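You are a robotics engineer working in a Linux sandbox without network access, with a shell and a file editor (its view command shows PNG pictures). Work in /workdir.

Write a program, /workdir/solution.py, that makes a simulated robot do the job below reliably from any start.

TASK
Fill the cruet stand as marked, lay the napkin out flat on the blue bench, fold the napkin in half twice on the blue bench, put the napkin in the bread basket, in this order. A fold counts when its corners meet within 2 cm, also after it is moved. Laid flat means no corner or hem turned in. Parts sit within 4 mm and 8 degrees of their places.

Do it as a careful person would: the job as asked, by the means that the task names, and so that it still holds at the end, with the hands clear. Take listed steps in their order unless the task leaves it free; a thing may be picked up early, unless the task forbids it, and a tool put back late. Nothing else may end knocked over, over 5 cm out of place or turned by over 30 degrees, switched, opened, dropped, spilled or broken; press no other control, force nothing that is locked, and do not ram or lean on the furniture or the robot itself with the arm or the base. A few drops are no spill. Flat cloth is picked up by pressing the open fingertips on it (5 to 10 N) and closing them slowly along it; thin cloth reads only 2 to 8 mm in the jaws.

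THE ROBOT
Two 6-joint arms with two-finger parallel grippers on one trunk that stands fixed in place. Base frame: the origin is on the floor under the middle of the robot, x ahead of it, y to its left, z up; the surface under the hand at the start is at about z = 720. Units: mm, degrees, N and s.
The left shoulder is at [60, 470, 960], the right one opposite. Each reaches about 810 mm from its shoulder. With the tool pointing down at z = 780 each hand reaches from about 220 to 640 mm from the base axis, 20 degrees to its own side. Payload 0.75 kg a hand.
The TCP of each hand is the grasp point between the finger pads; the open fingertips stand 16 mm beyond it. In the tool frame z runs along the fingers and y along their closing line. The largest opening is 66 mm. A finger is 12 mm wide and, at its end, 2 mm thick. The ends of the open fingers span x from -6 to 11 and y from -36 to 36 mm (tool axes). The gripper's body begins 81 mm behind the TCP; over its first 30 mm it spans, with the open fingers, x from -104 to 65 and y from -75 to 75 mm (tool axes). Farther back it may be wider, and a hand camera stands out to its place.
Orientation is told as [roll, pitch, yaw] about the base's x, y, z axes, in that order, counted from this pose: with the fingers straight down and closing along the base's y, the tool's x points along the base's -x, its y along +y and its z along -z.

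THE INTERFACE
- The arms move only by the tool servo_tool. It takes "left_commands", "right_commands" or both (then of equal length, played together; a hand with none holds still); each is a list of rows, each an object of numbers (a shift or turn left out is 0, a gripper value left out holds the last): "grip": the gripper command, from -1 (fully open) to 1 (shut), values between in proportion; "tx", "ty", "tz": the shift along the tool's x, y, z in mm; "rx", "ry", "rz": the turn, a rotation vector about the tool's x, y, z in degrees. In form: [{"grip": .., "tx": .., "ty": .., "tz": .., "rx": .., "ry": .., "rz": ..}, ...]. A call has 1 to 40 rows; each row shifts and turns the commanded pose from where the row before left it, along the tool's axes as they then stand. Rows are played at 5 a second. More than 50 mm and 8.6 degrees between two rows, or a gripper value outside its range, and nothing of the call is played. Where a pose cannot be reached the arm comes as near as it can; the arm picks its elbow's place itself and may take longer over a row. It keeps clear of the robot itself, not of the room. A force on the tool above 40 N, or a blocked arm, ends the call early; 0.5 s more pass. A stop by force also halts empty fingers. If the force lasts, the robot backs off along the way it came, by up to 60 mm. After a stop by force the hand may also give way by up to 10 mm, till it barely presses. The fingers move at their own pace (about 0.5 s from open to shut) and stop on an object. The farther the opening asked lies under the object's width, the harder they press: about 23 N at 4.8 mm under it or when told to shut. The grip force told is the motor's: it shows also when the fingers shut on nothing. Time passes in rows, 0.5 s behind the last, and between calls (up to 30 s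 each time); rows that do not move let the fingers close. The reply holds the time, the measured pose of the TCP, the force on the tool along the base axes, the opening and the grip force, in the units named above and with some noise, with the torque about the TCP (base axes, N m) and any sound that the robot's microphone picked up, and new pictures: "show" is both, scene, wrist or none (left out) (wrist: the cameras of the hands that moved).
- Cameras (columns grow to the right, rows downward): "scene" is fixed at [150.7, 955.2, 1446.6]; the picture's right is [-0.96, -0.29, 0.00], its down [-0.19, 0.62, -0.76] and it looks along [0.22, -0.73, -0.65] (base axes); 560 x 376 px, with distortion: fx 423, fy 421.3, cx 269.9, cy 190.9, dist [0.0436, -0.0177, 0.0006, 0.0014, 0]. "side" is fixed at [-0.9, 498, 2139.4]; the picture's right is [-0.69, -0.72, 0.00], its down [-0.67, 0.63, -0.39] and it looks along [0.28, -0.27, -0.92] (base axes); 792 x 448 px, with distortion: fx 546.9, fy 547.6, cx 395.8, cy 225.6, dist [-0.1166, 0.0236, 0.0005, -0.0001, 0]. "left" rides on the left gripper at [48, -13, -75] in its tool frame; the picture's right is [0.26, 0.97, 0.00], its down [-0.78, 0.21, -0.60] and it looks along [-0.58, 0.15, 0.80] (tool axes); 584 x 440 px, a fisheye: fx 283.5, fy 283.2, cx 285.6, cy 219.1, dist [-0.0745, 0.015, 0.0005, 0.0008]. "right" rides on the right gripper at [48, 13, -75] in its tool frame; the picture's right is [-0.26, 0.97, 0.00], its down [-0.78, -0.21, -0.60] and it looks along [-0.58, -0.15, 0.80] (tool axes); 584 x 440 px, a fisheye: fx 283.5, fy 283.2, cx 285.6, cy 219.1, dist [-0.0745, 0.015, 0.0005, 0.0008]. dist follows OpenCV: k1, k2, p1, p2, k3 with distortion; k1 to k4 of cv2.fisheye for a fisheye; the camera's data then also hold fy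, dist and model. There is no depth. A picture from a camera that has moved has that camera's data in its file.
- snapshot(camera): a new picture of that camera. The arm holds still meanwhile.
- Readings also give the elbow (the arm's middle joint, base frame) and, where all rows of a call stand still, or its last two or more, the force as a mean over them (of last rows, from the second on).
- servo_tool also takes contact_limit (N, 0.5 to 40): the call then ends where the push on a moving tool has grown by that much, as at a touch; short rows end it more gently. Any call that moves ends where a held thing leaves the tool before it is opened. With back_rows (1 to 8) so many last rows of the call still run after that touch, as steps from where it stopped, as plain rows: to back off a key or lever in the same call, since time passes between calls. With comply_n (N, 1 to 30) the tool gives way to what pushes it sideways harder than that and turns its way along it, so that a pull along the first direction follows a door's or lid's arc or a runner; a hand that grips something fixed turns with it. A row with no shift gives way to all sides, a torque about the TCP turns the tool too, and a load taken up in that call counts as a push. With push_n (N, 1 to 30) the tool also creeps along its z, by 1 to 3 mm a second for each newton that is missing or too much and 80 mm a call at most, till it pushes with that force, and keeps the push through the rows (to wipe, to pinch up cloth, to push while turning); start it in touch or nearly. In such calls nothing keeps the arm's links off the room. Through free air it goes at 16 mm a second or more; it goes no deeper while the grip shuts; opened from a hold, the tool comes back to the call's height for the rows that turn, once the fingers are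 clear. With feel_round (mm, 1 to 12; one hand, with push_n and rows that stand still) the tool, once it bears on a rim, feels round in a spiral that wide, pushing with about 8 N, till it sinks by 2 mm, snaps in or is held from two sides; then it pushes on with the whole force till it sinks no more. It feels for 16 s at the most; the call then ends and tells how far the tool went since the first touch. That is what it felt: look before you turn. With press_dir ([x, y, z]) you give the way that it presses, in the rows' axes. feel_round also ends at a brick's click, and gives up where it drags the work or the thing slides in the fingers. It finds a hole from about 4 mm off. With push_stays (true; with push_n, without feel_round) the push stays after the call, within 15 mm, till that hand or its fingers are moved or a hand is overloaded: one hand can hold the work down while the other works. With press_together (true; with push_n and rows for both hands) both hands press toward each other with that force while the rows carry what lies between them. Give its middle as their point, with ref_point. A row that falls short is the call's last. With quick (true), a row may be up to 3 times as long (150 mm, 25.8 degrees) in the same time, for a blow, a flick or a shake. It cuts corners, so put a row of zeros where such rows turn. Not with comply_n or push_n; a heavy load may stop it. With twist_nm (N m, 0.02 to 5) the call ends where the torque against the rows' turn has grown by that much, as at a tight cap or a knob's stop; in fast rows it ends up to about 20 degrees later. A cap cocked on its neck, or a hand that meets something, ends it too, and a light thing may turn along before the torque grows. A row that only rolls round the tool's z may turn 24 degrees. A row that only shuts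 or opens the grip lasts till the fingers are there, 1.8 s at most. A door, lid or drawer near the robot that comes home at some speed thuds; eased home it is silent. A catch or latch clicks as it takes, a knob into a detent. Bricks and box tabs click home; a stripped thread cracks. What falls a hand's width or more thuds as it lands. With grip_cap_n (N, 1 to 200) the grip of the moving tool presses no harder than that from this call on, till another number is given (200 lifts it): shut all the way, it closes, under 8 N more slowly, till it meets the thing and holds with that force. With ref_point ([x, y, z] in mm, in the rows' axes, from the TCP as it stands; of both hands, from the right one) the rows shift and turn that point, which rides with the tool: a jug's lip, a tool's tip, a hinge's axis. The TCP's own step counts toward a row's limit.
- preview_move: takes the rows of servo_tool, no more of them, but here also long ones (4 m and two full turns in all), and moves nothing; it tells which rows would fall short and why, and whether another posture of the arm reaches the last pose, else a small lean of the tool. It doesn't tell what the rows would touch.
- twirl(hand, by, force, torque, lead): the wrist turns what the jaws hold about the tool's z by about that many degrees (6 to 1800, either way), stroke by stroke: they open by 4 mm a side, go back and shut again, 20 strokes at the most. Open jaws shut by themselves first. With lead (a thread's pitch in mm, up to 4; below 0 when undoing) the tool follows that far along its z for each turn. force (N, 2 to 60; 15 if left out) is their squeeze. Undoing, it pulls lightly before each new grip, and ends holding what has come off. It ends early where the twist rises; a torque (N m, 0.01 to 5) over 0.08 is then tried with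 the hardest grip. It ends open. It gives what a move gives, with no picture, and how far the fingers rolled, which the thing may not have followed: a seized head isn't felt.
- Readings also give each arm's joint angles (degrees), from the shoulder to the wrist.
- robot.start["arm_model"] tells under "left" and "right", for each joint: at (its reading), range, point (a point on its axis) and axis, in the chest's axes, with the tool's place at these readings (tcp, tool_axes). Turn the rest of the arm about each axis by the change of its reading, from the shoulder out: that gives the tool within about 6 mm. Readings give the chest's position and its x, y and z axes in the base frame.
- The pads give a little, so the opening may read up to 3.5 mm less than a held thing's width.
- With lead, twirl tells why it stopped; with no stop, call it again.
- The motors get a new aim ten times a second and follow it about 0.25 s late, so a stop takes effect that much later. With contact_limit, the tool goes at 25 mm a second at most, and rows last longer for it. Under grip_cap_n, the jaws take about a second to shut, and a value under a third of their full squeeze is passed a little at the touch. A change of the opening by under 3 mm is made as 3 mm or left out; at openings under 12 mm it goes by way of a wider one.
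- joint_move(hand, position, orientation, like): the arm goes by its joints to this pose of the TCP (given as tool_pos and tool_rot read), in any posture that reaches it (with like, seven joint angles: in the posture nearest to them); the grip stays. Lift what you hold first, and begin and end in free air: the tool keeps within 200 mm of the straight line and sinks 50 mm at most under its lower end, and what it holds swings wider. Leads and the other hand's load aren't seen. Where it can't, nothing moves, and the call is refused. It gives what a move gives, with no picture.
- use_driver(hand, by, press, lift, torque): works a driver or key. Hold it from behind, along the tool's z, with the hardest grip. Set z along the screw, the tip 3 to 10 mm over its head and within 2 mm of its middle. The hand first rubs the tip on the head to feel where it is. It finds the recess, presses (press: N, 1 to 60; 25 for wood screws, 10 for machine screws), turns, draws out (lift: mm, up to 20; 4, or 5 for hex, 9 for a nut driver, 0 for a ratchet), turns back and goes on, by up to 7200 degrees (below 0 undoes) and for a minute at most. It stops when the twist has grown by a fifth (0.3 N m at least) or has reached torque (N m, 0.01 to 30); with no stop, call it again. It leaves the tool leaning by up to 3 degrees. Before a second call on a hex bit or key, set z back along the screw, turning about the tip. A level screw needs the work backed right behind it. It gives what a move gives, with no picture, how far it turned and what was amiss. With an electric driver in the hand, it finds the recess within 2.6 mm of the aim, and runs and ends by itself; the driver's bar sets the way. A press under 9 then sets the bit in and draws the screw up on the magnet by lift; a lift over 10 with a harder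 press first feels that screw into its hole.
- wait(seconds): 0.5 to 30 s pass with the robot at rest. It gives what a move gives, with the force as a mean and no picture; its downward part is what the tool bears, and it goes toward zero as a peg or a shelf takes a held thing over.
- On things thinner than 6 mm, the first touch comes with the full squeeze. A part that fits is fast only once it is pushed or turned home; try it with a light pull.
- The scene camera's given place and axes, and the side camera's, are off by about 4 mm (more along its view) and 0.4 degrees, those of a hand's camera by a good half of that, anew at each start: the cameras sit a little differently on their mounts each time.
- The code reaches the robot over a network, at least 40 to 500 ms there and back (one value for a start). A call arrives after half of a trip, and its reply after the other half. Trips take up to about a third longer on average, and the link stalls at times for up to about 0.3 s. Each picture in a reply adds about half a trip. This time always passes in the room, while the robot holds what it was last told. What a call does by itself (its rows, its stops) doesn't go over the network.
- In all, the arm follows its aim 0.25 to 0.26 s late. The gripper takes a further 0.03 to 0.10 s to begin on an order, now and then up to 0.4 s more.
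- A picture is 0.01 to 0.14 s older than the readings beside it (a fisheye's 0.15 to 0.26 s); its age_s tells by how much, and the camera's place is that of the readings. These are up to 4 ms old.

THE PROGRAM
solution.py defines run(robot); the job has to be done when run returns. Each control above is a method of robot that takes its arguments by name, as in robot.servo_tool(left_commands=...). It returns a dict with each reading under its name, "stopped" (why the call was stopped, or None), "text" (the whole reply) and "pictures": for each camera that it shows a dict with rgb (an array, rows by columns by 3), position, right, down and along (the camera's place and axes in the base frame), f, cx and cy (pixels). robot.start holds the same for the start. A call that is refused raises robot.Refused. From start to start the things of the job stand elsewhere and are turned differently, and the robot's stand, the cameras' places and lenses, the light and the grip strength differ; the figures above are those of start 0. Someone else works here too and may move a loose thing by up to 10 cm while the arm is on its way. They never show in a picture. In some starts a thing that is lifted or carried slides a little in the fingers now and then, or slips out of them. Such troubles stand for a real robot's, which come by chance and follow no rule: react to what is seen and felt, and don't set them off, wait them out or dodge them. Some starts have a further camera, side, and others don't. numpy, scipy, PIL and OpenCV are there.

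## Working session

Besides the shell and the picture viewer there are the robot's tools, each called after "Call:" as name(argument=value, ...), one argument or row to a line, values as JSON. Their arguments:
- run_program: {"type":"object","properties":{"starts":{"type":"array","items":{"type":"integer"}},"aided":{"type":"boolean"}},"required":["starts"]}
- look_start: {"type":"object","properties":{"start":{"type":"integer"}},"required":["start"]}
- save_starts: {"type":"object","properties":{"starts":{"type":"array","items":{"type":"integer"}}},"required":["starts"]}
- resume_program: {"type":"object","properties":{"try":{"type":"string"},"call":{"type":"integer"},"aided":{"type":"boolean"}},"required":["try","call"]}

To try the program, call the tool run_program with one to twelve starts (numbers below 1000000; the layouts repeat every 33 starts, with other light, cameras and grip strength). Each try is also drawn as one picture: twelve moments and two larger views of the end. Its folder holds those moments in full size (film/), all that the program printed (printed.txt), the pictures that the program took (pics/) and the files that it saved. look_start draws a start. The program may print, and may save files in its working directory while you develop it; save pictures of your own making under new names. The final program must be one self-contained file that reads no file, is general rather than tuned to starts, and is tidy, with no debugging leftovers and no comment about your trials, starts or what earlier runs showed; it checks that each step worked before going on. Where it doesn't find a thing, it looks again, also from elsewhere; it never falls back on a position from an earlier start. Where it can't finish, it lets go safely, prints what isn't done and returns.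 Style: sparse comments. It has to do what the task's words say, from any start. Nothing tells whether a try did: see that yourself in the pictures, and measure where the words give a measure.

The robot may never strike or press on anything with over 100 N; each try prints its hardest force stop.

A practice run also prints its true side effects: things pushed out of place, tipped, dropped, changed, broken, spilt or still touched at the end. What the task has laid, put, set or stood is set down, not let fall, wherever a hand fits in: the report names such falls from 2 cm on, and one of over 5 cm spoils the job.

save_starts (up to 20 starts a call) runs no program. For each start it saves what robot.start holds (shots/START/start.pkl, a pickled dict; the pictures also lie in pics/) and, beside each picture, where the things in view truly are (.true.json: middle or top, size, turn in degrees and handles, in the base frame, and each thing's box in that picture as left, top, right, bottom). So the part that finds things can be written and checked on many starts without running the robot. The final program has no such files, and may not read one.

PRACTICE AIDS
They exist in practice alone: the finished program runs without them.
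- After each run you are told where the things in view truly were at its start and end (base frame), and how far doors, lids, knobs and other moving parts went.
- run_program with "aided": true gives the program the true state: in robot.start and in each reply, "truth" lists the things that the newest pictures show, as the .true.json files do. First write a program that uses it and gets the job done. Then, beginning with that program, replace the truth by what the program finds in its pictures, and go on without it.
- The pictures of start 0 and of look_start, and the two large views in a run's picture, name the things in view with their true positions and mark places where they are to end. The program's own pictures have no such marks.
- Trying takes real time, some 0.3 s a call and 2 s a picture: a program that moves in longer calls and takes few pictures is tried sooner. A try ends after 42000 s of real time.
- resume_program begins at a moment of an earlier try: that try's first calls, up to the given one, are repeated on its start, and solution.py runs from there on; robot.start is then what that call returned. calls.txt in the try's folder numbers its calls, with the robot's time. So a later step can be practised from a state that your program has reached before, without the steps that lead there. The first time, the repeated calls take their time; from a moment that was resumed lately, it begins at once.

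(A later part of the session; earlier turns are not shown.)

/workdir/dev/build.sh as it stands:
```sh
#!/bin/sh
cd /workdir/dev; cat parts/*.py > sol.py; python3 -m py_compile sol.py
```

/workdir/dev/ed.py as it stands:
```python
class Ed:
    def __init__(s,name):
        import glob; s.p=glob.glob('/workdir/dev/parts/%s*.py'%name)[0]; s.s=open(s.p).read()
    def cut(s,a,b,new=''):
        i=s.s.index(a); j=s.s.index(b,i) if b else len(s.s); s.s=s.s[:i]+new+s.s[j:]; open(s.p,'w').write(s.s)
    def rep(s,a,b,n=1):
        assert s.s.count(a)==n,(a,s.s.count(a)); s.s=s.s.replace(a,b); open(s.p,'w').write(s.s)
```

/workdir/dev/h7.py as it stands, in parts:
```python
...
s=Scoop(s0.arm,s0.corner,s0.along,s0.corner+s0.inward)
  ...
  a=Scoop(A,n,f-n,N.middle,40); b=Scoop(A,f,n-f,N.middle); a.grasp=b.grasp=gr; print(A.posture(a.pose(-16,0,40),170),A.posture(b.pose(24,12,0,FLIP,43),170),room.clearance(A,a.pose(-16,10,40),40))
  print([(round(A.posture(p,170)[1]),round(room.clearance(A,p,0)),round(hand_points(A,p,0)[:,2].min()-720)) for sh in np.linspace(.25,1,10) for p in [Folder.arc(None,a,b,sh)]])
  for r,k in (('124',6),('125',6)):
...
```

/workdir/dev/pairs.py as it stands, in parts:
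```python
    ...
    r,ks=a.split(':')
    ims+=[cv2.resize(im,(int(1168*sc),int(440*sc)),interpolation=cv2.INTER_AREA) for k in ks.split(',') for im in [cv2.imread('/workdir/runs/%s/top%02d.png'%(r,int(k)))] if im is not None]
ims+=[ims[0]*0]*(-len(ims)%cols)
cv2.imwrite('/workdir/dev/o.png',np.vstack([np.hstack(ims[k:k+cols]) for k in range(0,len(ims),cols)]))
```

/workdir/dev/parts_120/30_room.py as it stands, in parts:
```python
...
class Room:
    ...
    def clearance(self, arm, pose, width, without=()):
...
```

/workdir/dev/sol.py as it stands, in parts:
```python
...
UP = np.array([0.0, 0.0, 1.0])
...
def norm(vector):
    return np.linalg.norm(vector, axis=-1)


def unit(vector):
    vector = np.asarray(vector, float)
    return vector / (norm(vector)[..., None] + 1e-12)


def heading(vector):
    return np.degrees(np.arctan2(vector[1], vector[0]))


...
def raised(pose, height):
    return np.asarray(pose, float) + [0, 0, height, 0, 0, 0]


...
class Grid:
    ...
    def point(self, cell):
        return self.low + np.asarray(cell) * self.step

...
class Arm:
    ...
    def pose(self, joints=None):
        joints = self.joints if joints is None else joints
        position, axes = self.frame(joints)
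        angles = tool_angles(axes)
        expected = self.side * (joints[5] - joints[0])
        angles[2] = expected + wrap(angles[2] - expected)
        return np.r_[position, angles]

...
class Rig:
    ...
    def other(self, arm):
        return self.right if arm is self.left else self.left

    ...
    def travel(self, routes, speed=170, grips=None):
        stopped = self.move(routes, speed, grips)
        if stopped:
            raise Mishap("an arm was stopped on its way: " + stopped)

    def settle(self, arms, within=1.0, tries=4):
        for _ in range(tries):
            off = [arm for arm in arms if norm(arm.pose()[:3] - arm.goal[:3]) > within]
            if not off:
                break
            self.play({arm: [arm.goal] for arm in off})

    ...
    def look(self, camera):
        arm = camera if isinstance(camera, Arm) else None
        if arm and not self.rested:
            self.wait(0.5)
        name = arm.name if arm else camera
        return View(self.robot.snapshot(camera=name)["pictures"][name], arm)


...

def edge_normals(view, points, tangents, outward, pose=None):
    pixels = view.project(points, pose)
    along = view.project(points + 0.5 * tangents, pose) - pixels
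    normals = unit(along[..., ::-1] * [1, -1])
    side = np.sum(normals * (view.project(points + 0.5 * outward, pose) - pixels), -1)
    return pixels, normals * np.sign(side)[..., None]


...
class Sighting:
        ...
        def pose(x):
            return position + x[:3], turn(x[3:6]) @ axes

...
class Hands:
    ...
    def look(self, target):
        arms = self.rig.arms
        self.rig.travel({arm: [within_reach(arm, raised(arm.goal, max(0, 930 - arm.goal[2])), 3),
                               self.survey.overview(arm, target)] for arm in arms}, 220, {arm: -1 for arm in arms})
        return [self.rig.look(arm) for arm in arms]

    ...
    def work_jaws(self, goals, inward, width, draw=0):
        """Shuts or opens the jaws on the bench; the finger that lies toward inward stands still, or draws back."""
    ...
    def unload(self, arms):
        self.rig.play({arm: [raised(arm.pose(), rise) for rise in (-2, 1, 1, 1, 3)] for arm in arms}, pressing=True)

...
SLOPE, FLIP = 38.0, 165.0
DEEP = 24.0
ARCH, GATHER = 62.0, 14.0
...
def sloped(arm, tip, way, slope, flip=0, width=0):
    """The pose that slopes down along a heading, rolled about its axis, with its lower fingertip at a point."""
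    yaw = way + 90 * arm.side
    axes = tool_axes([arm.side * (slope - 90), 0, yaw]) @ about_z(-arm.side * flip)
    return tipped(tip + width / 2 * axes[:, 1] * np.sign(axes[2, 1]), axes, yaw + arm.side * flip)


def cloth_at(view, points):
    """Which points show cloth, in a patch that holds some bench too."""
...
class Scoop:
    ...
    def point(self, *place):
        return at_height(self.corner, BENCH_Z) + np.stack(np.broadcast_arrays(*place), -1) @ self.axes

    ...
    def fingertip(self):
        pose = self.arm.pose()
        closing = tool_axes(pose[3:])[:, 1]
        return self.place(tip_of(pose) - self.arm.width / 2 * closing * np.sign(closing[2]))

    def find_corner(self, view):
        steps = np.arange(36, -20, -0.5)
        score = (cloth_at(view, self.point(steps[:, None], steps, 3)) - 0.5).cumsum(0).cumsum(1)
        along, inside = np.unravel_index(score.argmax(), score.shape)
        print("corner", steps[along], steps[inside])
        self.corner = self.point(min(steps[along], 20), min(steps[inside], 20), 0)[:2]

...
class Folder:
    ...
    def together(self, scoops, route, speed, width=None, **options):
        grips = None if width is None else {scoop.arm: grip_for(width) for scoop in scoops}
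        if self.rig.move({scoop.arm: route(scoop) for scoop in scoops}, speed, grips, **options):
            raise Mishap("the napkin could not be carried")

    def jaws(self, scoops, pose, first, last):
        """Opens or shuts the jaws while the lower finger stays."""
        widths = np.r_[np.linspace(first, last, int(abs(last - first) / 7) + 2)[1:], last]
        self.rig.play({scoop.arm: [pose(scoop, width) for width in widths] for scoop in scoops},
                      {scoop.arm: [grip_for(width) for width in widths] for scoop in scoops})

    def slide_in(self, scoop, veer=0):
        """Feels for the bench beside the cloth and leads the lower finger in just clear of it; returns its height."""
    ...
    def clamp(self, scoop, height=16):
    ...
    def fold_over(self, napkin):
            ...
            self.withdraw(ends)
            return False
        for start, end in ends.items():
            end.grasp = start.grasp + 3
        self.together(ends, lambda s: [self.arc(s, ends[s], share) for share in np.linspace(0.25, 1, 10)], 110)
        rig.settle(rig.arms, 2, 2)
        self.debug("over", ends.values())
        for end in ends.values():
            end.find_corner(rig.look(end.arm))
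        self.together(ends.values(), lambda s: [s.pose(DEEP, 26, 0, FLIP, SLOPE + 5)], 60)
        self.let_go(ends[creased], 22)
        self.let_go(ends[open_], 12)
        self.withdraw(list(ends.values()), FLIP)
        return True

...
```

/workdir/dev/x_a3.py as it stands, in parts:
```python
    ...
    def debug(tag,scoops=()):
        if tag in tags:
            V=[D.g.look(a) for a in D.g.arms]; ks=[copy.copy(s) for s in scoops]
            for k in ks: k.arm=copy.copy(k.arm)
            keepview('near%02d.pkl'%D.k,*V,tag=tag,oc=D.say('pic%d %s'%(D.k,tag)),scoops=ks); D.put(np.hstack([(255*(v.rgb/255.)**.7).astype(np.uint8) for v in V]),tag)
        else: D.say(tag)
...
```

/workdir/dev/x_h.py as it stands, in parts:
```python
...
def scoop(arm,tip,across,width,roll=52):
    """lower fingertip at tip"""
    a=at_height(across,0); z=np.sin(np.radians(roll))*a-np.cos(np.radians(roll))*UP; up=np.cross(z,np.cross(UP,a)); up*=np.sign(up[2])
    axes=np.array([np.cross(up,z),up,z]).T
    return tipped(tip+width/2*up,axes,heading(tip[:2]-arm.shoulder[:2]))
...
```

```bash
cd /workdir/dev; cat > zo.py <<'E'
"""zo.py cols size RUN:kL,kR : crops round the fingertips"""
import sys,cv2,numpy as np
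cols=int(sys.argv[1]); sz=int(sys.argv[2]); ims=[]
for a in sys.argv[3:]:
    r,ks=a.split(':')
    for k in ks.split(','):
        im=cv2.imread('/workdir/runs/%s/top%02d.png'%(r,int(k.rstrip('LRlr'))))
        if k[-1] in 'LRlr': x=584*(k[-1] in 'Rr'); im=np.ascontiguousarray(np.rot90(im[20:280,x+155:x+415],1 if k[-1] in 'Rl' else -1))
        im=cv2.resize(im,(sz,sz),interpolation=cv2.INTER_CUBIC); cv2.putText(im,k,(5,22),0,.7,(0,255,255),2); ims.append(im)
ims+=[ims[0]*0]*(-len(ims)%cols)
cv2.imwrite('/workdir/dev/o.png',np.vstack([np.hstack(ims[k:k+cols]) for k in range(0,len(ims),cols)]))
E
python3 zo.py 4 380 127_start34:2R,3R,5R,6R,6L,7r,7l,8r,9r,9l,10
```

```text
(no output)
```

View /workdir/dev/o.png

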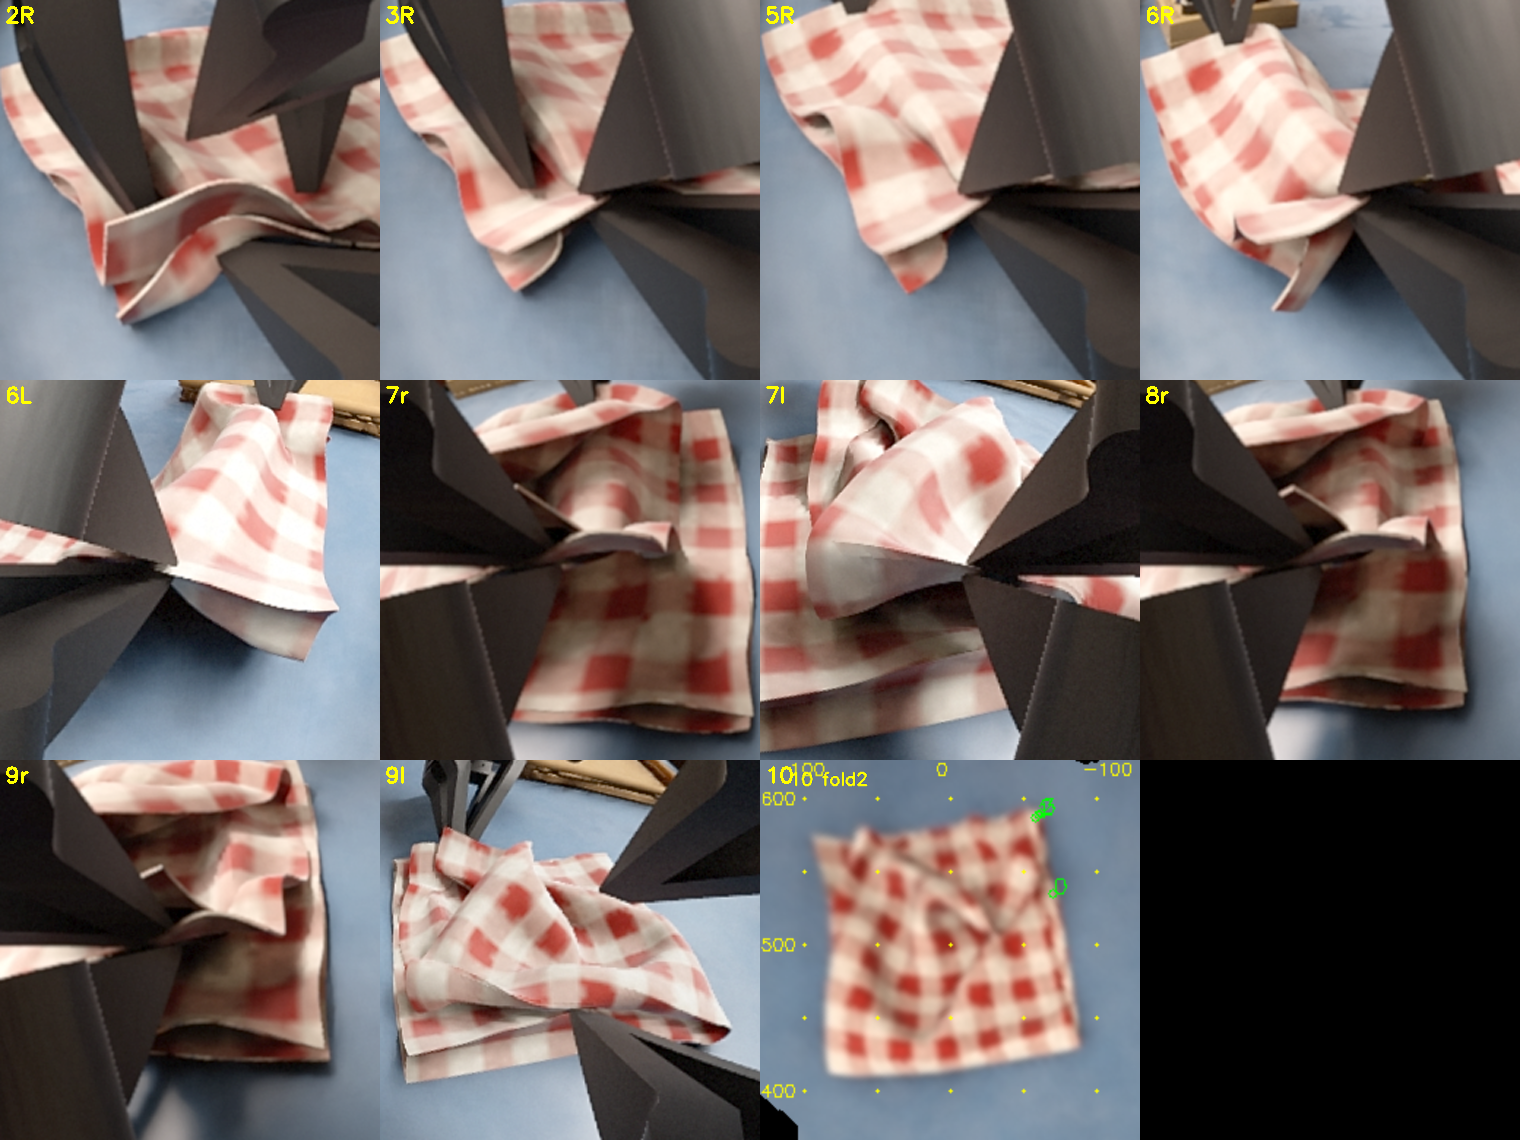

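```bash
cd /workdir/dev; python3 - <<'E'
from ed import Ed
e=Ed('75')
e.rep('''        self.clamp(scoop, self.slide_in(scoop, max(0, beside - scoop.grasp)) + 6)
''','''        floor = self.slide_in(scoop, max(0, beside - scoop.grasp))
        hands.work_jaws({other: other.goal}, {other: 0.5 * scoop.along}, ARCH)
        self.clamp(scoop, floor + 6)
''')
e.rep("(50, 75, 95)","(38, 60, 85)")
e.cut('    def arc(','    def fold_over','''    def tauten(self, scoops):
        """Lifts the held end and draws it taut; returns the distance between the fingertips."""
        for apart in (0, 5, 10, 15, 20):
            self.together(scoops, lambda s: [s.pose(DEEP - apart, 68, ahead=25)], 70, pressing=apart > 0)
            wanted, span = (norm(np.subtract(*map(tip_of, poses)))
                            for poses in zip(*((arm.goal, arm.pose()) for arm in self.rig.arms)))
            print("span", wanted, span)
            if apart and wanted - span > 5:
                break
        return span

    def arc(self, start, end, share, apart):
        """A pose on the way of a corner that is turned over onto another; halfway the hand lies level."""
        ahead, high = (1 - np.cos(np.pi * share)) / 2, np.sin(np.pi * share)
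        first, last = start.point(start.grasp, DEEP - apart, 16), end.point(end.grasp + 22, DEEP - apart, 34)
        tip = first + ahead * (last - first) + (153 - start.grasp) * high * UP
        slope = SLOPE + 5 * share - min(39, 58 - start.grasp / 2) * high ** 2
        return sloped(start.arm, tip, heading(start.inward), slope, FLIP * share)

''')
e.rep('''        self.together(ends, lambda s: [s.pose(DEEP, 68, ahead=25)], 70)
''','''        apart = self.tauten(ends)
''')
e.rep('returns the distance between the fingertips','returns how far outward that takes each hand')
e.rep("        return span\n","        return apart - (wanted - span) / 2 + 1\n")
e.rep("self.arc(s, ends[s], share) for share in np.linspace(0.25, 1, 10)]","self.arc(s, ends[s], share / 12, apart) for share in range(3, 13)]")
e.rep('''        self.together(ends.values(), lambda s: [s.pose(DEEP, 26''','''        ends[creased].corner -= np.clip(2 * apart, 0, 10) * ends[creased].inward
        self.together(ends.values(), lambda s: [s.pose(DEEP, 26''')
E
./build.sh; sed -i 's/Folder.arc(None,a,b,sh)/Folder.arc(None,a,b,sh,8)/; s/fl,50/fl,38/; s/fl,95/fl,85/' h7.py; python3 h7.py | grep '^\[(' 
```

```text
[(36, 39, 44), (33, 6, 30), (29, -7, 22), (27, -7, 23), (26, 3, 28), (27, 30, 35), (26, 46, 50), (24, 55, 65), (21, 59, 59), (17, 36, 31)]
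[(33, 27, 40), (34, 20, 32), (33, 17, 28), (32, 19, 31), (31, 30, 35), (30, 33, 39), (29, 34, 47), (27, 38, 56), (25, 50, 47), (23, 36, 31)]
[(35, 33, 47), (31, 17, 33), (27, 23, 26), (24, 27, 27), (22, 25, 32), (22, 21, 39), (20, 37, 52), (17, 52, 67), (13, 60, 60), (9, 36, 31)]
```

```bash
cd /workdir/dev; python3 - <<'E'
from ed import Ed
e=Ed('75')
e.rep('''        slope = SLOPE + 5 * share - min(39, 58 - start.grasp / 2) * high ** 2
        return sloped(start.arm, tip, heading(start.inward), slope, FLIP * share)
''','''        for slope in np.arange(SLOPE + 5 * share - 40 * high ** 2, 50, 2):
            pose = sloped(start.arm, tip, heading(start.inward), slope, FLIP * share)
            if self.room.clearance(start.arm, pose, 0) > 15:
                break
        return pose
''')
E
./build.sh; sed -i 's/Folder.arc(None,/Folder.arc(type("K",(),dict(room=room)),/; s/round(hand_points(A,p,0)\[:,2\].min()-720)/round(np.degrees(np.arcsin(-tool_axes(p[3:])[2,2])))/' h7.py; python3 h7.py | grep '^\[('; sed -n 1,137p parts/30_room.py
```

```text
[(36, 37, 19), (35, 17, 14), (36, 20, 15), (35, 21, 15), (30, 17, 12), (26, 28, 11), (26, 45, 22), (24, 55, 32), (21, 59, 40), (17, 36, 43)]
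[(32, 15, 27), (34, 19, 28), (34, 21, 27), (32, 18, 24), (30, 20, 24), (27, 15, 21), (24, 15, 22), (25, 37, 32), (25, 47, 40), (23, 36, 43)]
[(35, 31, 19), (31, 16, 10), (27, 24, 3), (24, 25, 0), (22, 25, 4), (21, 20, 11), (20, 36, 22), (17, 52, 32), (13, 60, 40), (9, 36, 43)]


# ---------------------------------------------------------------- clearance

TIP = 16.0
TOUCH_Z = BENCH_Z + 3
DECK_EDGE, DECK_TOP = 181.0, 838.0
PEDESTAL_RADIUS, PEDESTAL_TOP = 105.0, 920.0
BASKET_HALF, BASKET_FLOOR, BASKET_RIM = 125.0, BENCH_Z + 6, BENCH_Z + 30


def box_surface(x, y, z, step):
    axes = [np.linspace(a, b, int(abs(b - a) / step) + 2) for a, b in (x, y, z)]
    points = np.stack(np.meshgrid(*axes, indexing="ij"), -1)
    inner = np.zeros(points.shape[:3], bool)
    inner[1:-1, 1:-1, 1:-1] = True
    return points[~inner]


@functools.lru_cache(None)
def hand_shape(side, width):
    """Points on the gripper in the tool frame."""
    parts = [box_surface((-28, 25), (-75, 75), (-97, -72), 14),
             box_surface((25, 65), (-26 * side, 0), (-92, -68), 14),
             box_surface((-117, -40), (-28, 28), (-137, -93), 16),
             box_surface((-40, 25), (-25, 25), (-225, -97), 20)]
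    for sign, z in itertools.product((1, -1), np.linspace(-72, TIP, 12)):
        low, high, thick = (np.interp(z, (-72, -50, -25, 0, TIP), values)
                            for values in ((-28, -24, -17, -8, -6), (28, 28, 20, 13, 11), (24, 22, 15, 8, 3)))
        parts.append([[x, sign * (width / 2 + y), z] for x in np.linspace(low, high, 4) for y in (0, thick)])
    return np.vstack(parts)


def hand_points(arm, pose, width):
    return hand_shape(arm.side, int(width)) @ tool_axes(pose[3:]).T + pose[:3]


def link_points(arm, pose):
    """Points along the middles of the forearm and the upper arm."""
    q = arm.posture(pose)[0] + arm.errors[:6]
    elbow = arm.shoulder + arm.upper * (about_z(-arm.side * q[0]) @ about_y(q[1] + arm.crank))[:, 2]
    wrist = pose[:3] - arm.hand * tool_axes(pose[3:])[:, 2]
    return np.vstack([np.linspace(wrist, elbow, 12), np.linspace(elbow, arm.shoulder, 8)[1:5]])


def outside(*depths):
    """The distance from a solid, given how far a point lies beyond each of its perpendicular bounds."""
    return (np.sqrt(sum(np.maximum(depth, 0) ** 2 for depth in depths))
            + np.minimum(functools.reduce(np.maximum, depths), 0))


def from_post(points, xy, radius, top):
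    return outside(norm(points[..., :2] - xy[:2]) - radius, points[..., 2] - top)


def from_block(points, place, half, top):
    local = np.abs((points[..., :2] - place[:2]) @ about_z(place[2])[:2, :2]) - half
    return outside(local[..., 0], local[..., 1], points[..., 2] - top)


def from_deck(points):
    return outside(points[..., 0] - DECK_EDGE, points[..., 2] - DECK_TOP, DECK_TOP - 52 - points[..., 2])


def from_stand(points, stand):
    local = (points - on_stand(stand, np.r_[HANDLE, 0])) @ about_z(stand[2])
    ring = outside(np.abs(local[..., 0]) - 3, norm(local[..., 1:] - [0, HANDLE_TOP - 21 - STAND_TOP]) - 22)
    return np.minimum.reduce([from_block(points, stand, STAND_HALF, STAND_TOP), ring,
                              from_post(points, on_stand(stand, np.r_[HANDLE, 0]), 4, HANDLE_TOP - 20)])


class Room:
    """What is known to stand on and around the bench."""

    def __init__(self, calibration):
        self.calibration = calibration
        self.ledge, self.basket, self.seated = None, None, []
        self.loose, self.lying = {}, {}  # the feet of the cruets on the bench, and the axes of those that lie

    @property
    def stand(self):
        return self.calibration.stand

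    def seat(self, cruet, stand=None):
        return at_height(on_stand(self.stand if stand is None else stand, cruet.well), WELL_FLOOR)

    def feet(self, stand=None):
        return {**self.loose, **{cruet: self.seat(cruet, stand) for cruet in self.seated}}

    def forget(self, cruet):
        self.lying.pop(cruet, None)
        return self.loose.pop(cruet, None)

    def hidden(self, view, margin=6, but=None, stand=None):
        """Where a picture shows fingers or cruets."""
        mask = blind(view, margin)
        for cruet, foot in self.feet(stand).items():
            for points in cruet.rings(foot, self.lying.get(cruet, UP), 2) if cruet is not but else ():
                points[:, 2] = np.maximum(points[:, 2], STAND_TOP if cruet in self.seated else 0)
                paint_hull(mask, view, points)
        return mask

    def in_basket(self, points, margin=0):
        return from_block(at_height(points, 0), self.basket, BASKET_HALF, 2000).max() < -margin

    @property
    def front(self):
        return max(self.ledge[0] - 540, DECK_EDGE)

    def before_ledge(self, points):
        return self.ledge[0] + self.ledge[1] * points[..., 1] - points[..., 0]

    def gap(self, points, without=()):
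        """How far each point is from the nearest thing, the bench's top aside."""
        z, gaps = points[..., 2], [from_deck(points)]
        if self.ledge:
            gaps.append(self.before_ledge(points) - 4 + 0.6 * np.maximum(z - BENCH_Z - 60, 0))
        if self.basket is not None and "basket" not in without:
            gaps.append(np.maximum(from_block(points, self.basket, BASKET_HALF, BASKET_RIM),
                                   -from_block(points, self.basket, BASKET_HALF - 14, 2000)))
        if "stand" not in without:
            gaps.append(from_stand(points, self.stand))
        for cruet, foot in self.feet().items():
            if cruet not in without:
                axis = self.lying.get(cruet, UP)
                along, apart = (points - foot) @ axis, norm(np.cross(points - foot, axis))
                gaps += [outside(apart - radius, np.maximum(along - top, -along)) for radius, top in cruet.steps]
        return np.minimum.reduce(gaps)

    def clearance(self, arm, pose, width, without=()):
        points = hand_points(arm, pose, width)
        body = points[(points - pose[:3]) @ tool_axes(pose[3:])[:, 2] < -25]
        position, axes = arm.forward(arm.posture(pose)[0])
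        told = hand_shape(arm.side, int(width)) @ axes.T + position  # the robot guards itself by its readings
        return min(self.gap(points, without).min(), body[:, 2].min() - BENCH_Z, from_deck(told).min() + 4,
                   from_post(told, arm.shoulder, PEDESTAL_RADIUS, PEDESTAL_TOP).min() - 2,
                   self.gap(link_points(arm, pose), without).min() - 30)
```

Call:
resume_program(
  try="121_start34",
  call=519,
  aided=true,
)

```text
start 34: the program ran to its end; ended at 870 s after 115 calls; force stops 0; side effects: none; picture: runs/128_start34/film.png
truly, at the start (base frame, mm): cruet stand middle [269.0, 304.0, 798.0], turned -81.0 degrees; oil flask middle [443.0, 280.0, 783.0], turned -5.0 degrees; vinegar flask middle [529.0, 405.0, 783.0], turned 166.0 degrees; salt shaker middle [552.0, 35.0, 752.0], turned 97.0 degrees; pepper shaker middle [425.0, 163.0, 752.0], turned -55.0 degrees; toothpick pot middle [415.0, 430.0, 753.0], turned -29.0 degrees; napkin middle [404.0, -35.0, 739.0], its own corners [[337.0, -41.0, 721.0], [445.0, -125.0, 722.0], [393.0, 58.0, 746.0], [335.0, 75.0, 721.0]], 20% lying open; blue bench top [440.0, -40.0, 720.0], turned -90.0 degrees; bread basket top [355.0, -360.0, 726.0], turned -90.0 degrees; bread basket middle [355.0, -360.0, 735.0], turned -90.0 degrees
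truly, at the end (base frame, mm): cruet stand middle [323.0, 342.0, 798.0], turned -81.0 degrees; oil flask middle [343.0, 389.0, 791.0], turned -12.0 degrees; vinegar flask middle [357.0, 303.0, 791.0], turned -98.0 degrees; salt shaker middle [278.0, 391.0, 760.0], turned 81.0 degrees; pepper shaker middle [296.0, 280.0, 760.0], turned -26.0 degrees; toothpick pot middle [288.0, 336.0, 761.0], turned 32.0 degrees; napkin middle [490.0, 3.0, 726.0], its own corners [[581.0, -34.0, 726.0], [578.0, -57.0, 729.0], [579.0, -56.0, 724.0], [579.0, -60.0, 724.0]], 24% lying open; blue bench top [440.0, -40.0, 720.0], turned -90.0 degrees; bread basket top [383.0, -370.0, 726.0], turned -89.0 degrees; bread basket middle [383.0, -370.0, 735.0], turned -89.0 degrees
 737 pic0 fold1 [[253, -88, 1], [258, -92, 3], [588, -58, 7], [587, -62, 7]] 0.48 top 24 gaps [6, 4]
   seen 0.481 [334. 156. 338. 156.]  [4. 3. 2. 7.] [6. 4.] [15, 14, 21, 17] [157. 157.]
 755 pic1 arched [[263, -93, 2], [267, -95, 3], [581, -61, 6], [581, -65, 7]] 0.46 top 24 gaps [4, 4]
mouth [12.9 -7.   5.1] 44.917173064644544 6.172965720414253
grasp 36.0 31.03364732746691
[0.3, 0.9, 2.5] [1.6, 0.8, 2.4] [1.7, 0.7, 0.9] [1.9, 1.1, 2.0] [1.6, 0.7, 1.5] [1.5, 0.8, 1.8] [1.2, 0.7, 2.3] [0.8, 0.3, 4.2]  769 pic2 under [[262, -87, 10], [266, -84, 22], [581, -61, 6], [581, -65, 6]] 0.45 top 25 gaps [13, 4]
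clamp 2.0
 776 pic3 clamped [[265, -90, 4], [267, -87, 17], [581, -61, 6], [581, -65, 6]] 0.46 top 25 gaps [13, 4]
[-0.2, -1.4, 0.8] [0.1, -0.9, 0.4] [-0.3, -0.5, 0.7] [0.2, -1.3, -0.1] [1.1, -4.9, -0.3] [2.9, -5.5, -0.1] [3.6, -5.1, -0.1] [-0.8, -1.8, 2.0]  796 pic4 under [[268, -94, 9], [265, -90, 15], [581, -61, 6], [581, -65, 6]] 0.46 top 26 gaps [7, 4]
clamp 1.7
 802 pic5 clamped [[268, -94, 10], [265, -90, 15], [581, -61, 6], [581, -65, 6]] 0.45 top 26 gaps [7, 4]
span 116.05155085214099 116.75709457664654
span 125.9782263247204 126.27778851918617
span 135.91565223190295 135.79505703318068
span 145.8616313369983 140.8908013163747
span 155.81452574109682 143.79412097094135
under 0.0
 810 pic6 lifted [[282, -93, 60], [287, -95, 80], [583, -60, 6], [582, -64, 7]] 0.43 top 81 gaps [20, 4]
 830 pic7 over [[545, -53, 65], [559, -63, 47], [581, -60, 6], [581, -63, 6]] 0.23 top 65 gaps [24, 69, 46, 69, 46, 3]
corner 16.5 1.0
corner 8.0 -1.5
 837 pic8 laid [[577, -24, 33], [572, -48, 43], [581, -60, 6], [581, -63, 6]] 0.23 top 53 gaps [26, 45, 39, 47, 40, 3]
 848 pic9 laid [[576, -22, 15], [570, -49, 28], [582, -59, 6], [581, -63, 6]] 0.24 top 33 gaps [30, 38, 26, 42, 28, 4]
 867 pic10 fold2 [[584, -38, 6], [581, -61, 9], [582, -60, 4], [582, -64, 4]] 0.24 top 32 gaps [23, 22, 5, 26, 5, 4]
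   seen 0.239 [160. 152. 165. 168.]  [4. 3. 1. 4.] [3. 5.] [13, 19, 14, 15]
```

```bash
cd /workdir/dev; python3 zo.py 4 380 128_start34:2R,3R,5R,6R,6L,7r,7l,8r,8l,9r,9l,10
```

```text
(no output)
```

View /workdir/dev/o.png

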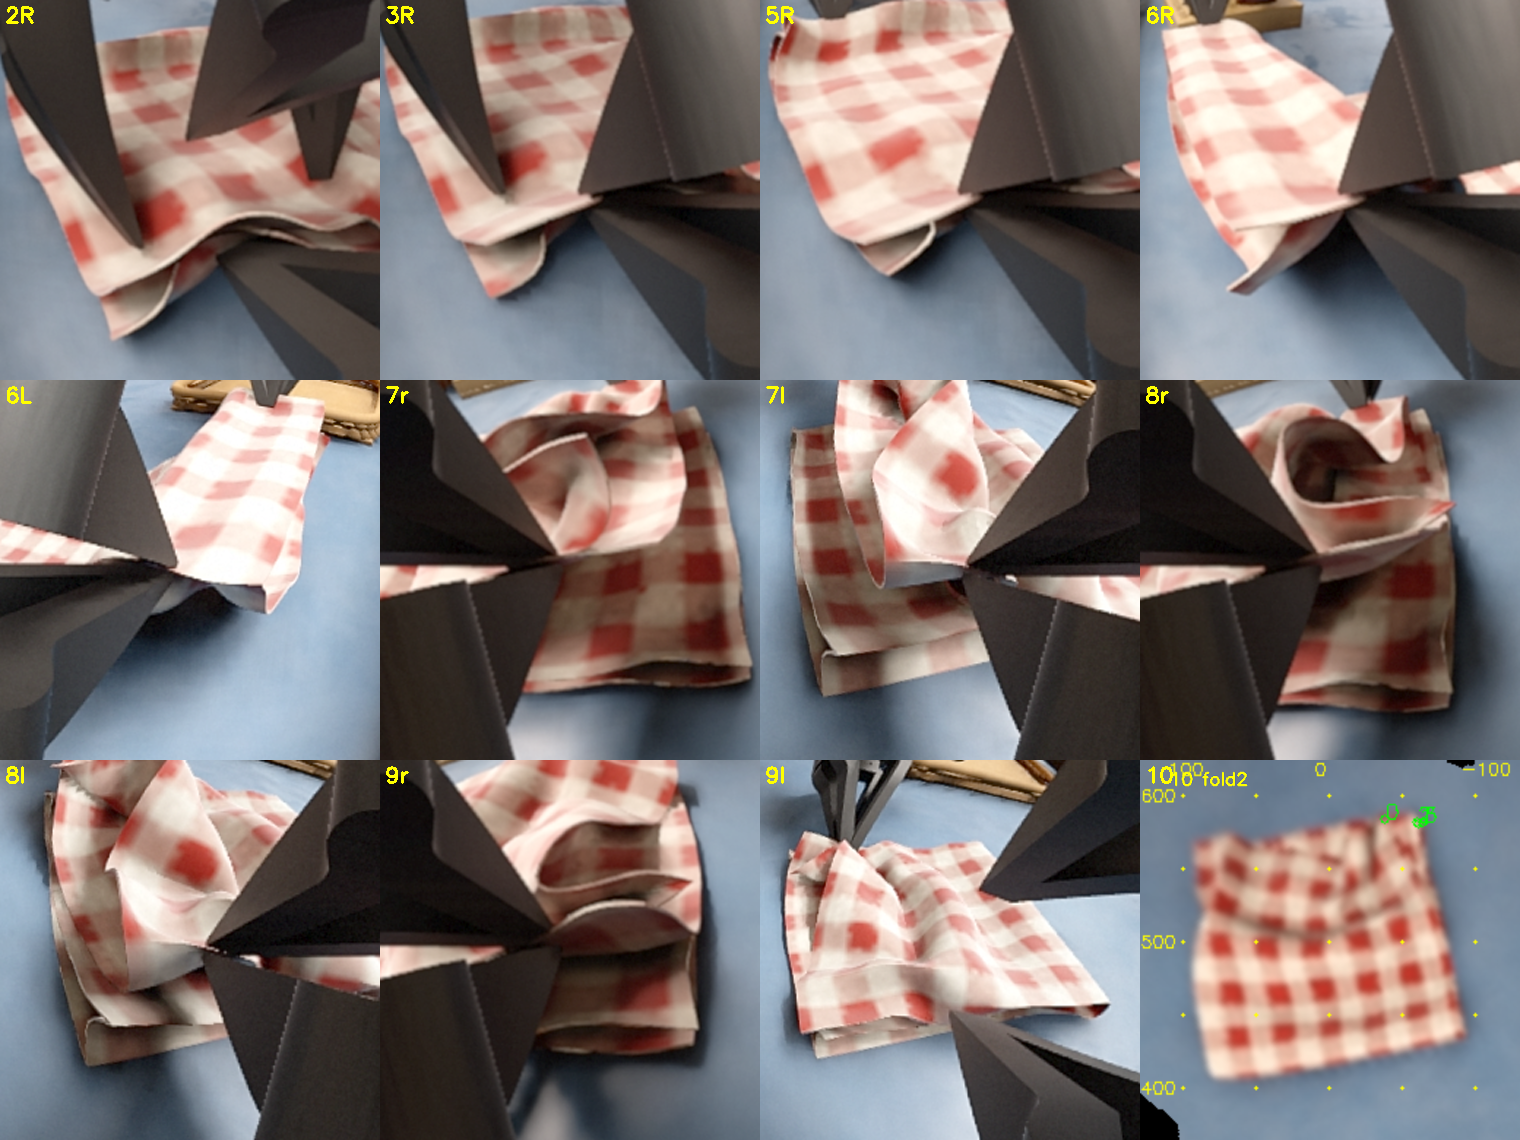

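```bash
cd /workdir/dev; python3 zo.py 4 380 128_start34:4L,5L,4R 127_start34:4L,5L 125_start34:4L,5L 124_start34:5L
```

```text
(no output)
```

View /workdir/dev/o.png

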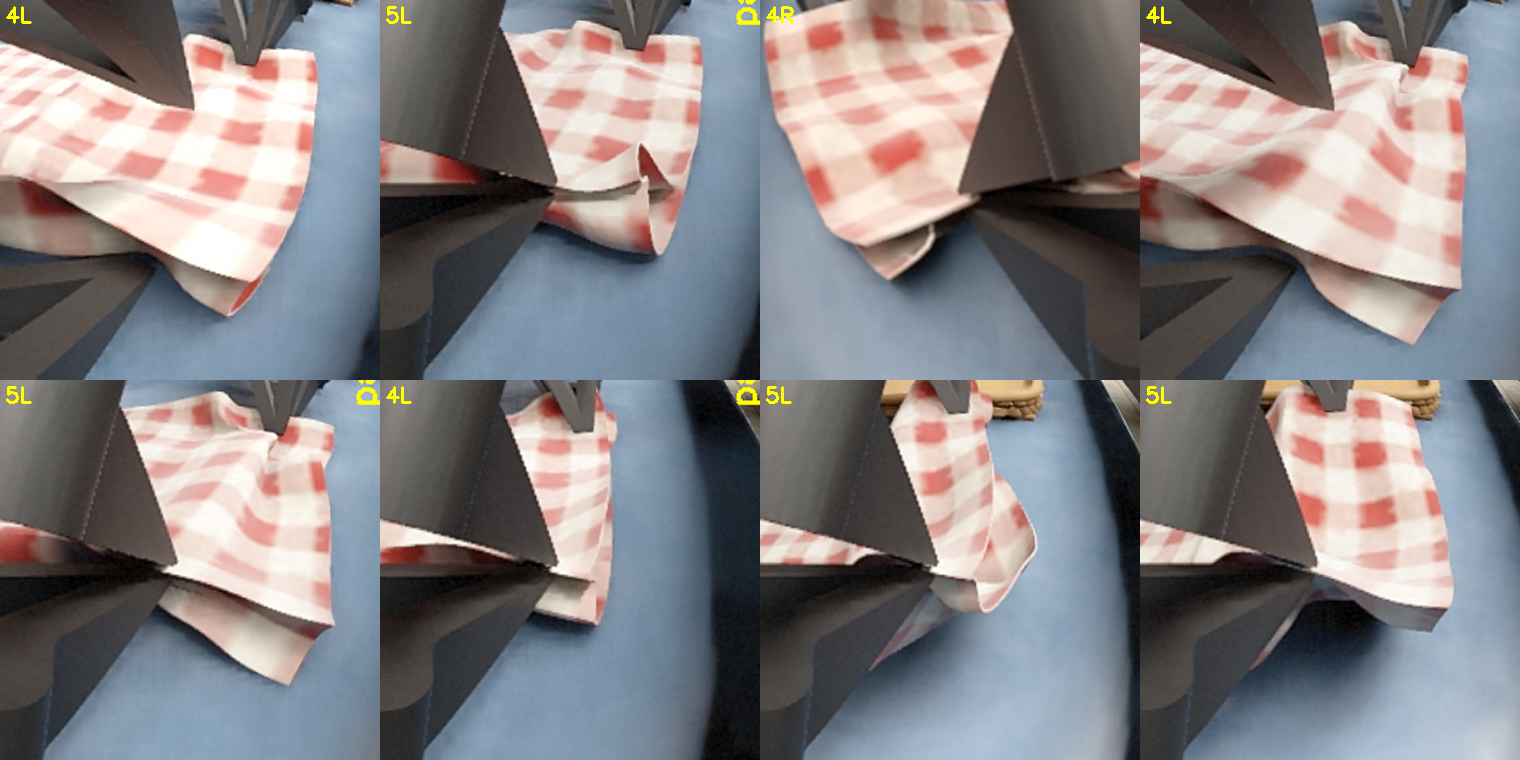

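```bash
cd /workdir/dev; python3 - <<'E'
from ed import Ed
e=Ed('75')
e.cut('ENTRY =','OVER_RIM','')
e.rep("DEEP = 24.0\n","")
e.rep("middle, gape=40):\n        self.arm, self.corner, self.along, self.gape = arm, corner, unit(along), gape","middle, gape=40, deep=24):\n        self.arm, self.corner, self.along, self.gape, self.deep = arm, corner, unit(along), gape, deep")
e.cut('    def slide_in','    def take_hems','''    def slide_in(self, scoop, veer=0):
        """Feels for the bench beside the cloth and leads the lower finger in just clear of it; returns its height."""
        self.together([scoop], lambda s: [s.pose(-18, 5, s.gape)], 100, scoop.gape)
        self.rig.settle([scoop.arm], 1.5, 3)
        self.together([scoop], lambda s: [s.pose(-18, -4, s.gape)], 20, pressing=True)
        floor, aim = scoop.fingertip()[2], scoop.grasp
        for inside, height in zip([-14, *range(-12, scoop.deep + 1, 6)], (2, 0.5, 0, 0, 0.5, 1, 1, 2)):
            scoop.grasp = aim + veer * max(inside, 0) / scoop.deep
            self.together([scoop], lambda s: [s.pose(inside, floor + height, s.gape)], 40, pressing=True)
            print((scoop.fingertip() - [scoop.grasp, inside, floor]).round(1).tolist(), end=" ")
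        self.debug("under", [scoop])
        return floor

    def clamp(self, scoop, height):
        self.together([scoop], lambda s: [s.pose(s.deep, height, s.gape)], 50)
        self.jaws([scoop], lambda s, width: s.pose(s.deep, height, width), scoop.gape, 0)
        print("clamp", scoop.arm.width, scoop.fingertip())
        self.debug("clamped", [scoop])
        return scoop.arm.width

''')
e.cut('        self.clamp(scoop, floor + 6)','    def withdraw','''        hands.unload([other])
        rig.travel({other: [raised(other.goal, 20), over(60, 80)]}, 120)
        self.clamp(scoop, floor + 3)

    def take_crease(self, scoop):
        """Clamps the crease as near to its end as it can be caught."""
        for scoop.grasp in (24, 40, 60):
            self.together([scoop], lambda s: [s.pose(-16, 80, 0, -45, 46), s.pose(-26, 14, s.gape)], 150, scoop.gape)
            scoop.find_corner(self.rig.look(scoop.arm))
            if self.clamp(scoop, self.slide_in(scoop) + 3) > 0.6:
                break

    def give_back(self, scoops):
        """Lays lifted edges down where they were."""
        self.together(scoops, lambda s: [s.pose(s.deep, 22, ahead=4), s.pose(s.deep, 9, ahead=-4)], 60)
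        self.jaws(scoops, lambda s, width: s.pose(s.deep, 9, width, ahead=-4), 0, 28)
        self.together(scoops, lambda s: [s.pose(-14, 9, 28, ahead=-4), s.pose(-25, 70, 28)], 60)

    def let_go(self, scoop, height):
        """Lays a corner down that has been turned over, and draws the finger out from under it."""
        over = lambda inside, height, width: scoop.pose(inside, height, width, FLIP, SLOPE + 5)
        self.together([scoop], lambda s: [over(s.deep, height, 0)], 60)
        self.rig.settle([scoop.arm], 1.5, 3)
        self.debug("laid", [scoop])
        self.jaws([scoop], lambda s, width: over(s.deep, height, width), 0, 30)
        self.together([scoop], lambda s: [over(-18, height, 30), over(-28, 70, 30)], 60)

''')
e.cut('    def tauten','        tip = first','''    def tauten(self, held, drawn):
        """Lifts the clamped end and draws it taut."""
        for drawn.deep in range(drawn.deep, -20, -7):
            self.together([held, drawn], lambda s: [s.pose(s.deep, 68, ahead=25)], 70, pressing=drawn.deep < 10)
            lag = sum(scoop.fingertip()[1] - scoop.deep for scoop in (held, drawn))
            print("lag", drawn.deep, lag)
            if drawn.deep < 10 and lag > 4:
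                break
        drawn.deep += lag

    def arc(self, start, end, share):
        """A pose on the way of a corner that is turned over onto another; halfway the hand lies level."""
        ahead, high = (1 - np.cos(np.pi * share)) / 2, np.sin(np.pi * share)
        first, last = start.point(start.grasp, start.deep, 16), end.point(end.grasp + 14, end.deep, 32)
''')
e.rep("(rig.left, near_left, far_left, 40), (rig.right, near_right, far_right, 28)","(rig.left, near_left, far_left, 40, 12), (rig.right, near_right, far_right, 28, 24)")
e.rep("napkin.middle, gape): Scoop","napkin.middle, *bite): Scoop"); e.rep("for arm, near, far, gape in sides","for arm, near, far, *bite in sides")
e.rep("apart = self.tauten(ends)","self.tauten(open_, creased)")
e.rep("end.grasp = start.grasp + 3\n","end.grasp, end.deep = start.grasp + 3, start.deep\n")
e.rep("share / 12, apart)","share / 12)")
e.rep('''        ends[creased].corner -= np.clip(2 * apart, 0, 10) * ends[creased].inward
        self.together(ends.values(), lambda s: [s.pose(DEEP, 26''','''        span = lambda scoops: np.subtract(*(s.point(s.grasp, s.deep, 0)[:2] for s in scoops)) @ open_.inward
        ends[creased].deep += span(ends.values()) - span(ends)
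        print("left", ends[creased].deep)
        self.together(ends.values(), lambda s: [s.pose(s.deep, 26''')
e.rep("        if not self.clamp(crease) or arm.width < 1.7:","        if self.clamp(crease, 16) < 1.7:")
e.rep("crease.pose(DEEP, 45)","crease.pose(crease.deep, 45)")
E
./build.sh; grep -n DEEP sol.py
```

```text
(no output)
```

Call:
resume_program(
  try="121_start34",
  call=519,
  aided=true,
)

```text
start 34: the program crashed; ended at 792 s after 54 calls; force stops 1, the hardest at 44 N; side effects: cs napkin is still touched; picture: runs/129_start34/film.png
truly, at the start (base frame, mm): cruet stand middle [269.0, 304.0, 798.0], turned -81.0 degrees; oil flask middle [443.0, 280.0, 783.0], turned -5.0 degrees; vinegar flask middle [529.0, 405.0, 783.0], turned 166.0 degrees; salt shaker middle [552.0, 35.0, 752.0], turned 97.0 degrees; pepper shaker middle [425.0, 163.0, 752.0], turned -55.0 degrees; toothpick pot middle [415.0, 430.0, 753.0], turned -29.0 degrees; napkin middle [404.0, -35.0, 739.0], its own corners [[337.0, -41.0, 721.0], [445.0, -125.0, 722.0], [393.0, 58.0, 746.0], [335.0, 75.0, 721.0]], 20% lying open; blue bench top [440.0, -40.0, 720.0], turned -90.0 degrees; bread basket top [355.0, -360.0, 726.0], turned -90.0 degrees; bread basket middle [355.0, -360.0, 735.0], turned -90.0 degrees
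truly, at the end (base frame, mm): cruet stand middle [323.0, 342.0, 798.0], turned -81.0 degrees; oil flask middle [343.0, 389.0, 791.0], turned -12.0 degrees; vinegar flask middle [357.0, 303.0, 791.0], turned -98.0 degrees; salt shaker middle [278.0, 391.0, 760.0], turned 81.0 degrees; pepper shaker middle [296.0, 280.0, 760.0], turned -26.0 degrees; toothpick pot middle [288.0, 336.0, 761.0], turned 32.0 degrees; napkin middle [410.0, 0.0, 724.0], its own corners [[258.0, -94.0, 727.0], [261.0, -95.0, 734.0], [583.0, -55.0, 726.0], [582.0, -59.0, 726.0]], 47% lying open; blue bench top [440.0, -40.0, 720.0], turned -90.0 degrees; bread basket top [383.0, -370.0, 726.0], turned -89.0 degrees; bread basket middle [383.0, -370.0, 735.0], turned -89.0 degrees
 737 pic0 fold1 [[253, -88, 1], [258, -92, 3], [588, -58, 7], [587, -62, 7]] 0.48 top 24 gaps [6, 4]
   seen 0.481 [334. 156. 338. 156.]  [4. 3. 2. 7.] [5. 4.] [15, 14, 21, 17] [157. 157.]
 755 pic1 arched [[264, -94, 1], [268, -97, 3], [585, -59, 6], [585, -63, 7]] 0.46 top 24 gaps [5, 4]
mouth [10.1 -7.5  5.2] 49.07790502718109 5.325525605029583
grasp 43.0 33.61522841122229
[0.5, 0.7, 1.5] [1.7, 1.8, 1.3] [0.7, -0.0, -0.1] [1.1, 1.5, 0.9] [0.8, 0.9, 1.2] [0.8, 1.4, 1.8] [0.4, 1.1, 2.0] [0.9, 1.4, 2.9]  768 pic2 under [[266, -94, 5], [269, -95, 10], [585, -59, 6], [585, -63, 7]] 0.46 top 25 gaps [5, 4]
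clamp 2.0 [43.1 23.9  3.2]
 778 pic3 clamped [[261, -95, 7], [264, -96, 14], [586, -59, 6], [585, -63, 6]] 0.47 top 24 gaps [7, 4]
corner 4.0 7.5
[-0.1, 0.3, 0.3] [-0.5, 0.4, 1.4] [-0.7, -2.4, 0.1] STOP left 792.2 stopped in row 1 (left hand): the force on the tool passed its limit at 44 N (the readings [-0.3  0.1  1.4] [-0.8  6.7  0.7]
Traceback (most recent call last):
  File "solution.py", line 3, in run
    def run(robot): second(robot)
                    ~~~~~~^^^^^^^
  File "/workdir/dev/x_a3.py", line 11, in second
    D=Dev(robot); hooks(D); N=D.H.see('fold1'); ok=D.K.fold_over(N); N=D.H.see('fold2' if ok else 'fold1')
                                                   ~~~~~~~~~~~~~^^^
  File "/workdir/dev/sol.py", line 2720, in fold_over
    self.take_crease(creased)
    ~~~~~~~~~~~~~~~~^^^^^^^^^
  File "/workdir/dev/sol.py", line 2663, in take_crease
    if self.clamp(scoop, self.slide_in(scoop) + 3) > 0.6:
                         ~~~~~~~~~~~~~^^^^^^^
  File "/workdir/dev/sol.py", line 2619, in slide_in
    self.together([scoop], lambda s: [s.pose(inside, floor + height, s.gape)], 40, pressing=True)
    ~~~~~~~~~~~~~^^^^^^^^^^^^^^^^^^^^^^^^^^^^^^^^^^^^^^^^^^^^^^^^^^^^^^^^^^^^^^^^^^^^^^^^^^^^^^^^
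  File "/workdir/dev/sol.py", line 2603, in together
    raise Mishap("the napkin could not be carried")
sol.Mishap: the napkin could not be carried
```

```bash
cd /workdir/dev; python3 - <<'E'
from ed import Ed
e=Ed('75')
e.rep("def slide_in(self, scoop, veer=0):","def slide_in(self, scoop, clear=2.0, veer=0):")
e.cut("        for inside, height in zip([-14","            print((scoop.f",'''        for inside in (-16, *range(-12, scoop.deep + 1, 6)):
            scoop.grasp = aim + veer * max(inside, 0) / scoop.deep
            height = floor + clear + max(inside - 6, -2 * inside - 16, 0) / 10
            self.together([scoop], lambda s: [s.pose(inside, height, s.gape)], 40, pressing=True)
            clear += 0.7 * (scoop.fingertip()[2] < floor + 0.4)
''')
e.rep("self.slide_in(scoop, max(0, beside - scoop.grasp))","self.slide_in(scoop, 0.5, max(0, beside - scoop.grasp))")
e.rep('''        self.clamp(scoop, floor + 3)
''','''        self.clamp(scoop, floor + 3)
        end = scoop.find_corner(rig.look(arm), 45)[0]
        scoop.corner, scoop.grasp = scoop.corner + end * scoop.along, scoop.grasp - end
''')
e.cut("    def find_corner","    def edge",'''    def find_corner(self, view, size=36):
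        """The place of the cloth's corner."""
        steps = np.arange(size, -20, -0.5)
        score = (cloth_at(view, self.point(steps[:, None], steps, 3)) - 0.5).cumsum(0).cumsum(1)
        print("corner", steps[list(np.unravel_index(score.argmax(), score.shape))])
        return np.minimum(steps[list(np.unravel_index(score.argmax(), score.shape))], 20)

    def follow_corner(self, view):
        self.corner = self.point(*self.find_corner(view), 0)[:2]

''')
e.rep("scoop.find_corner(self.rig.look(scoop.arm))","scoop.follow_corner(self.rig.look(scoop.arm))")
e.rep("end.find_corner(","end.follow_corner(")
E
./build.sh
```

```text
(no output)
```

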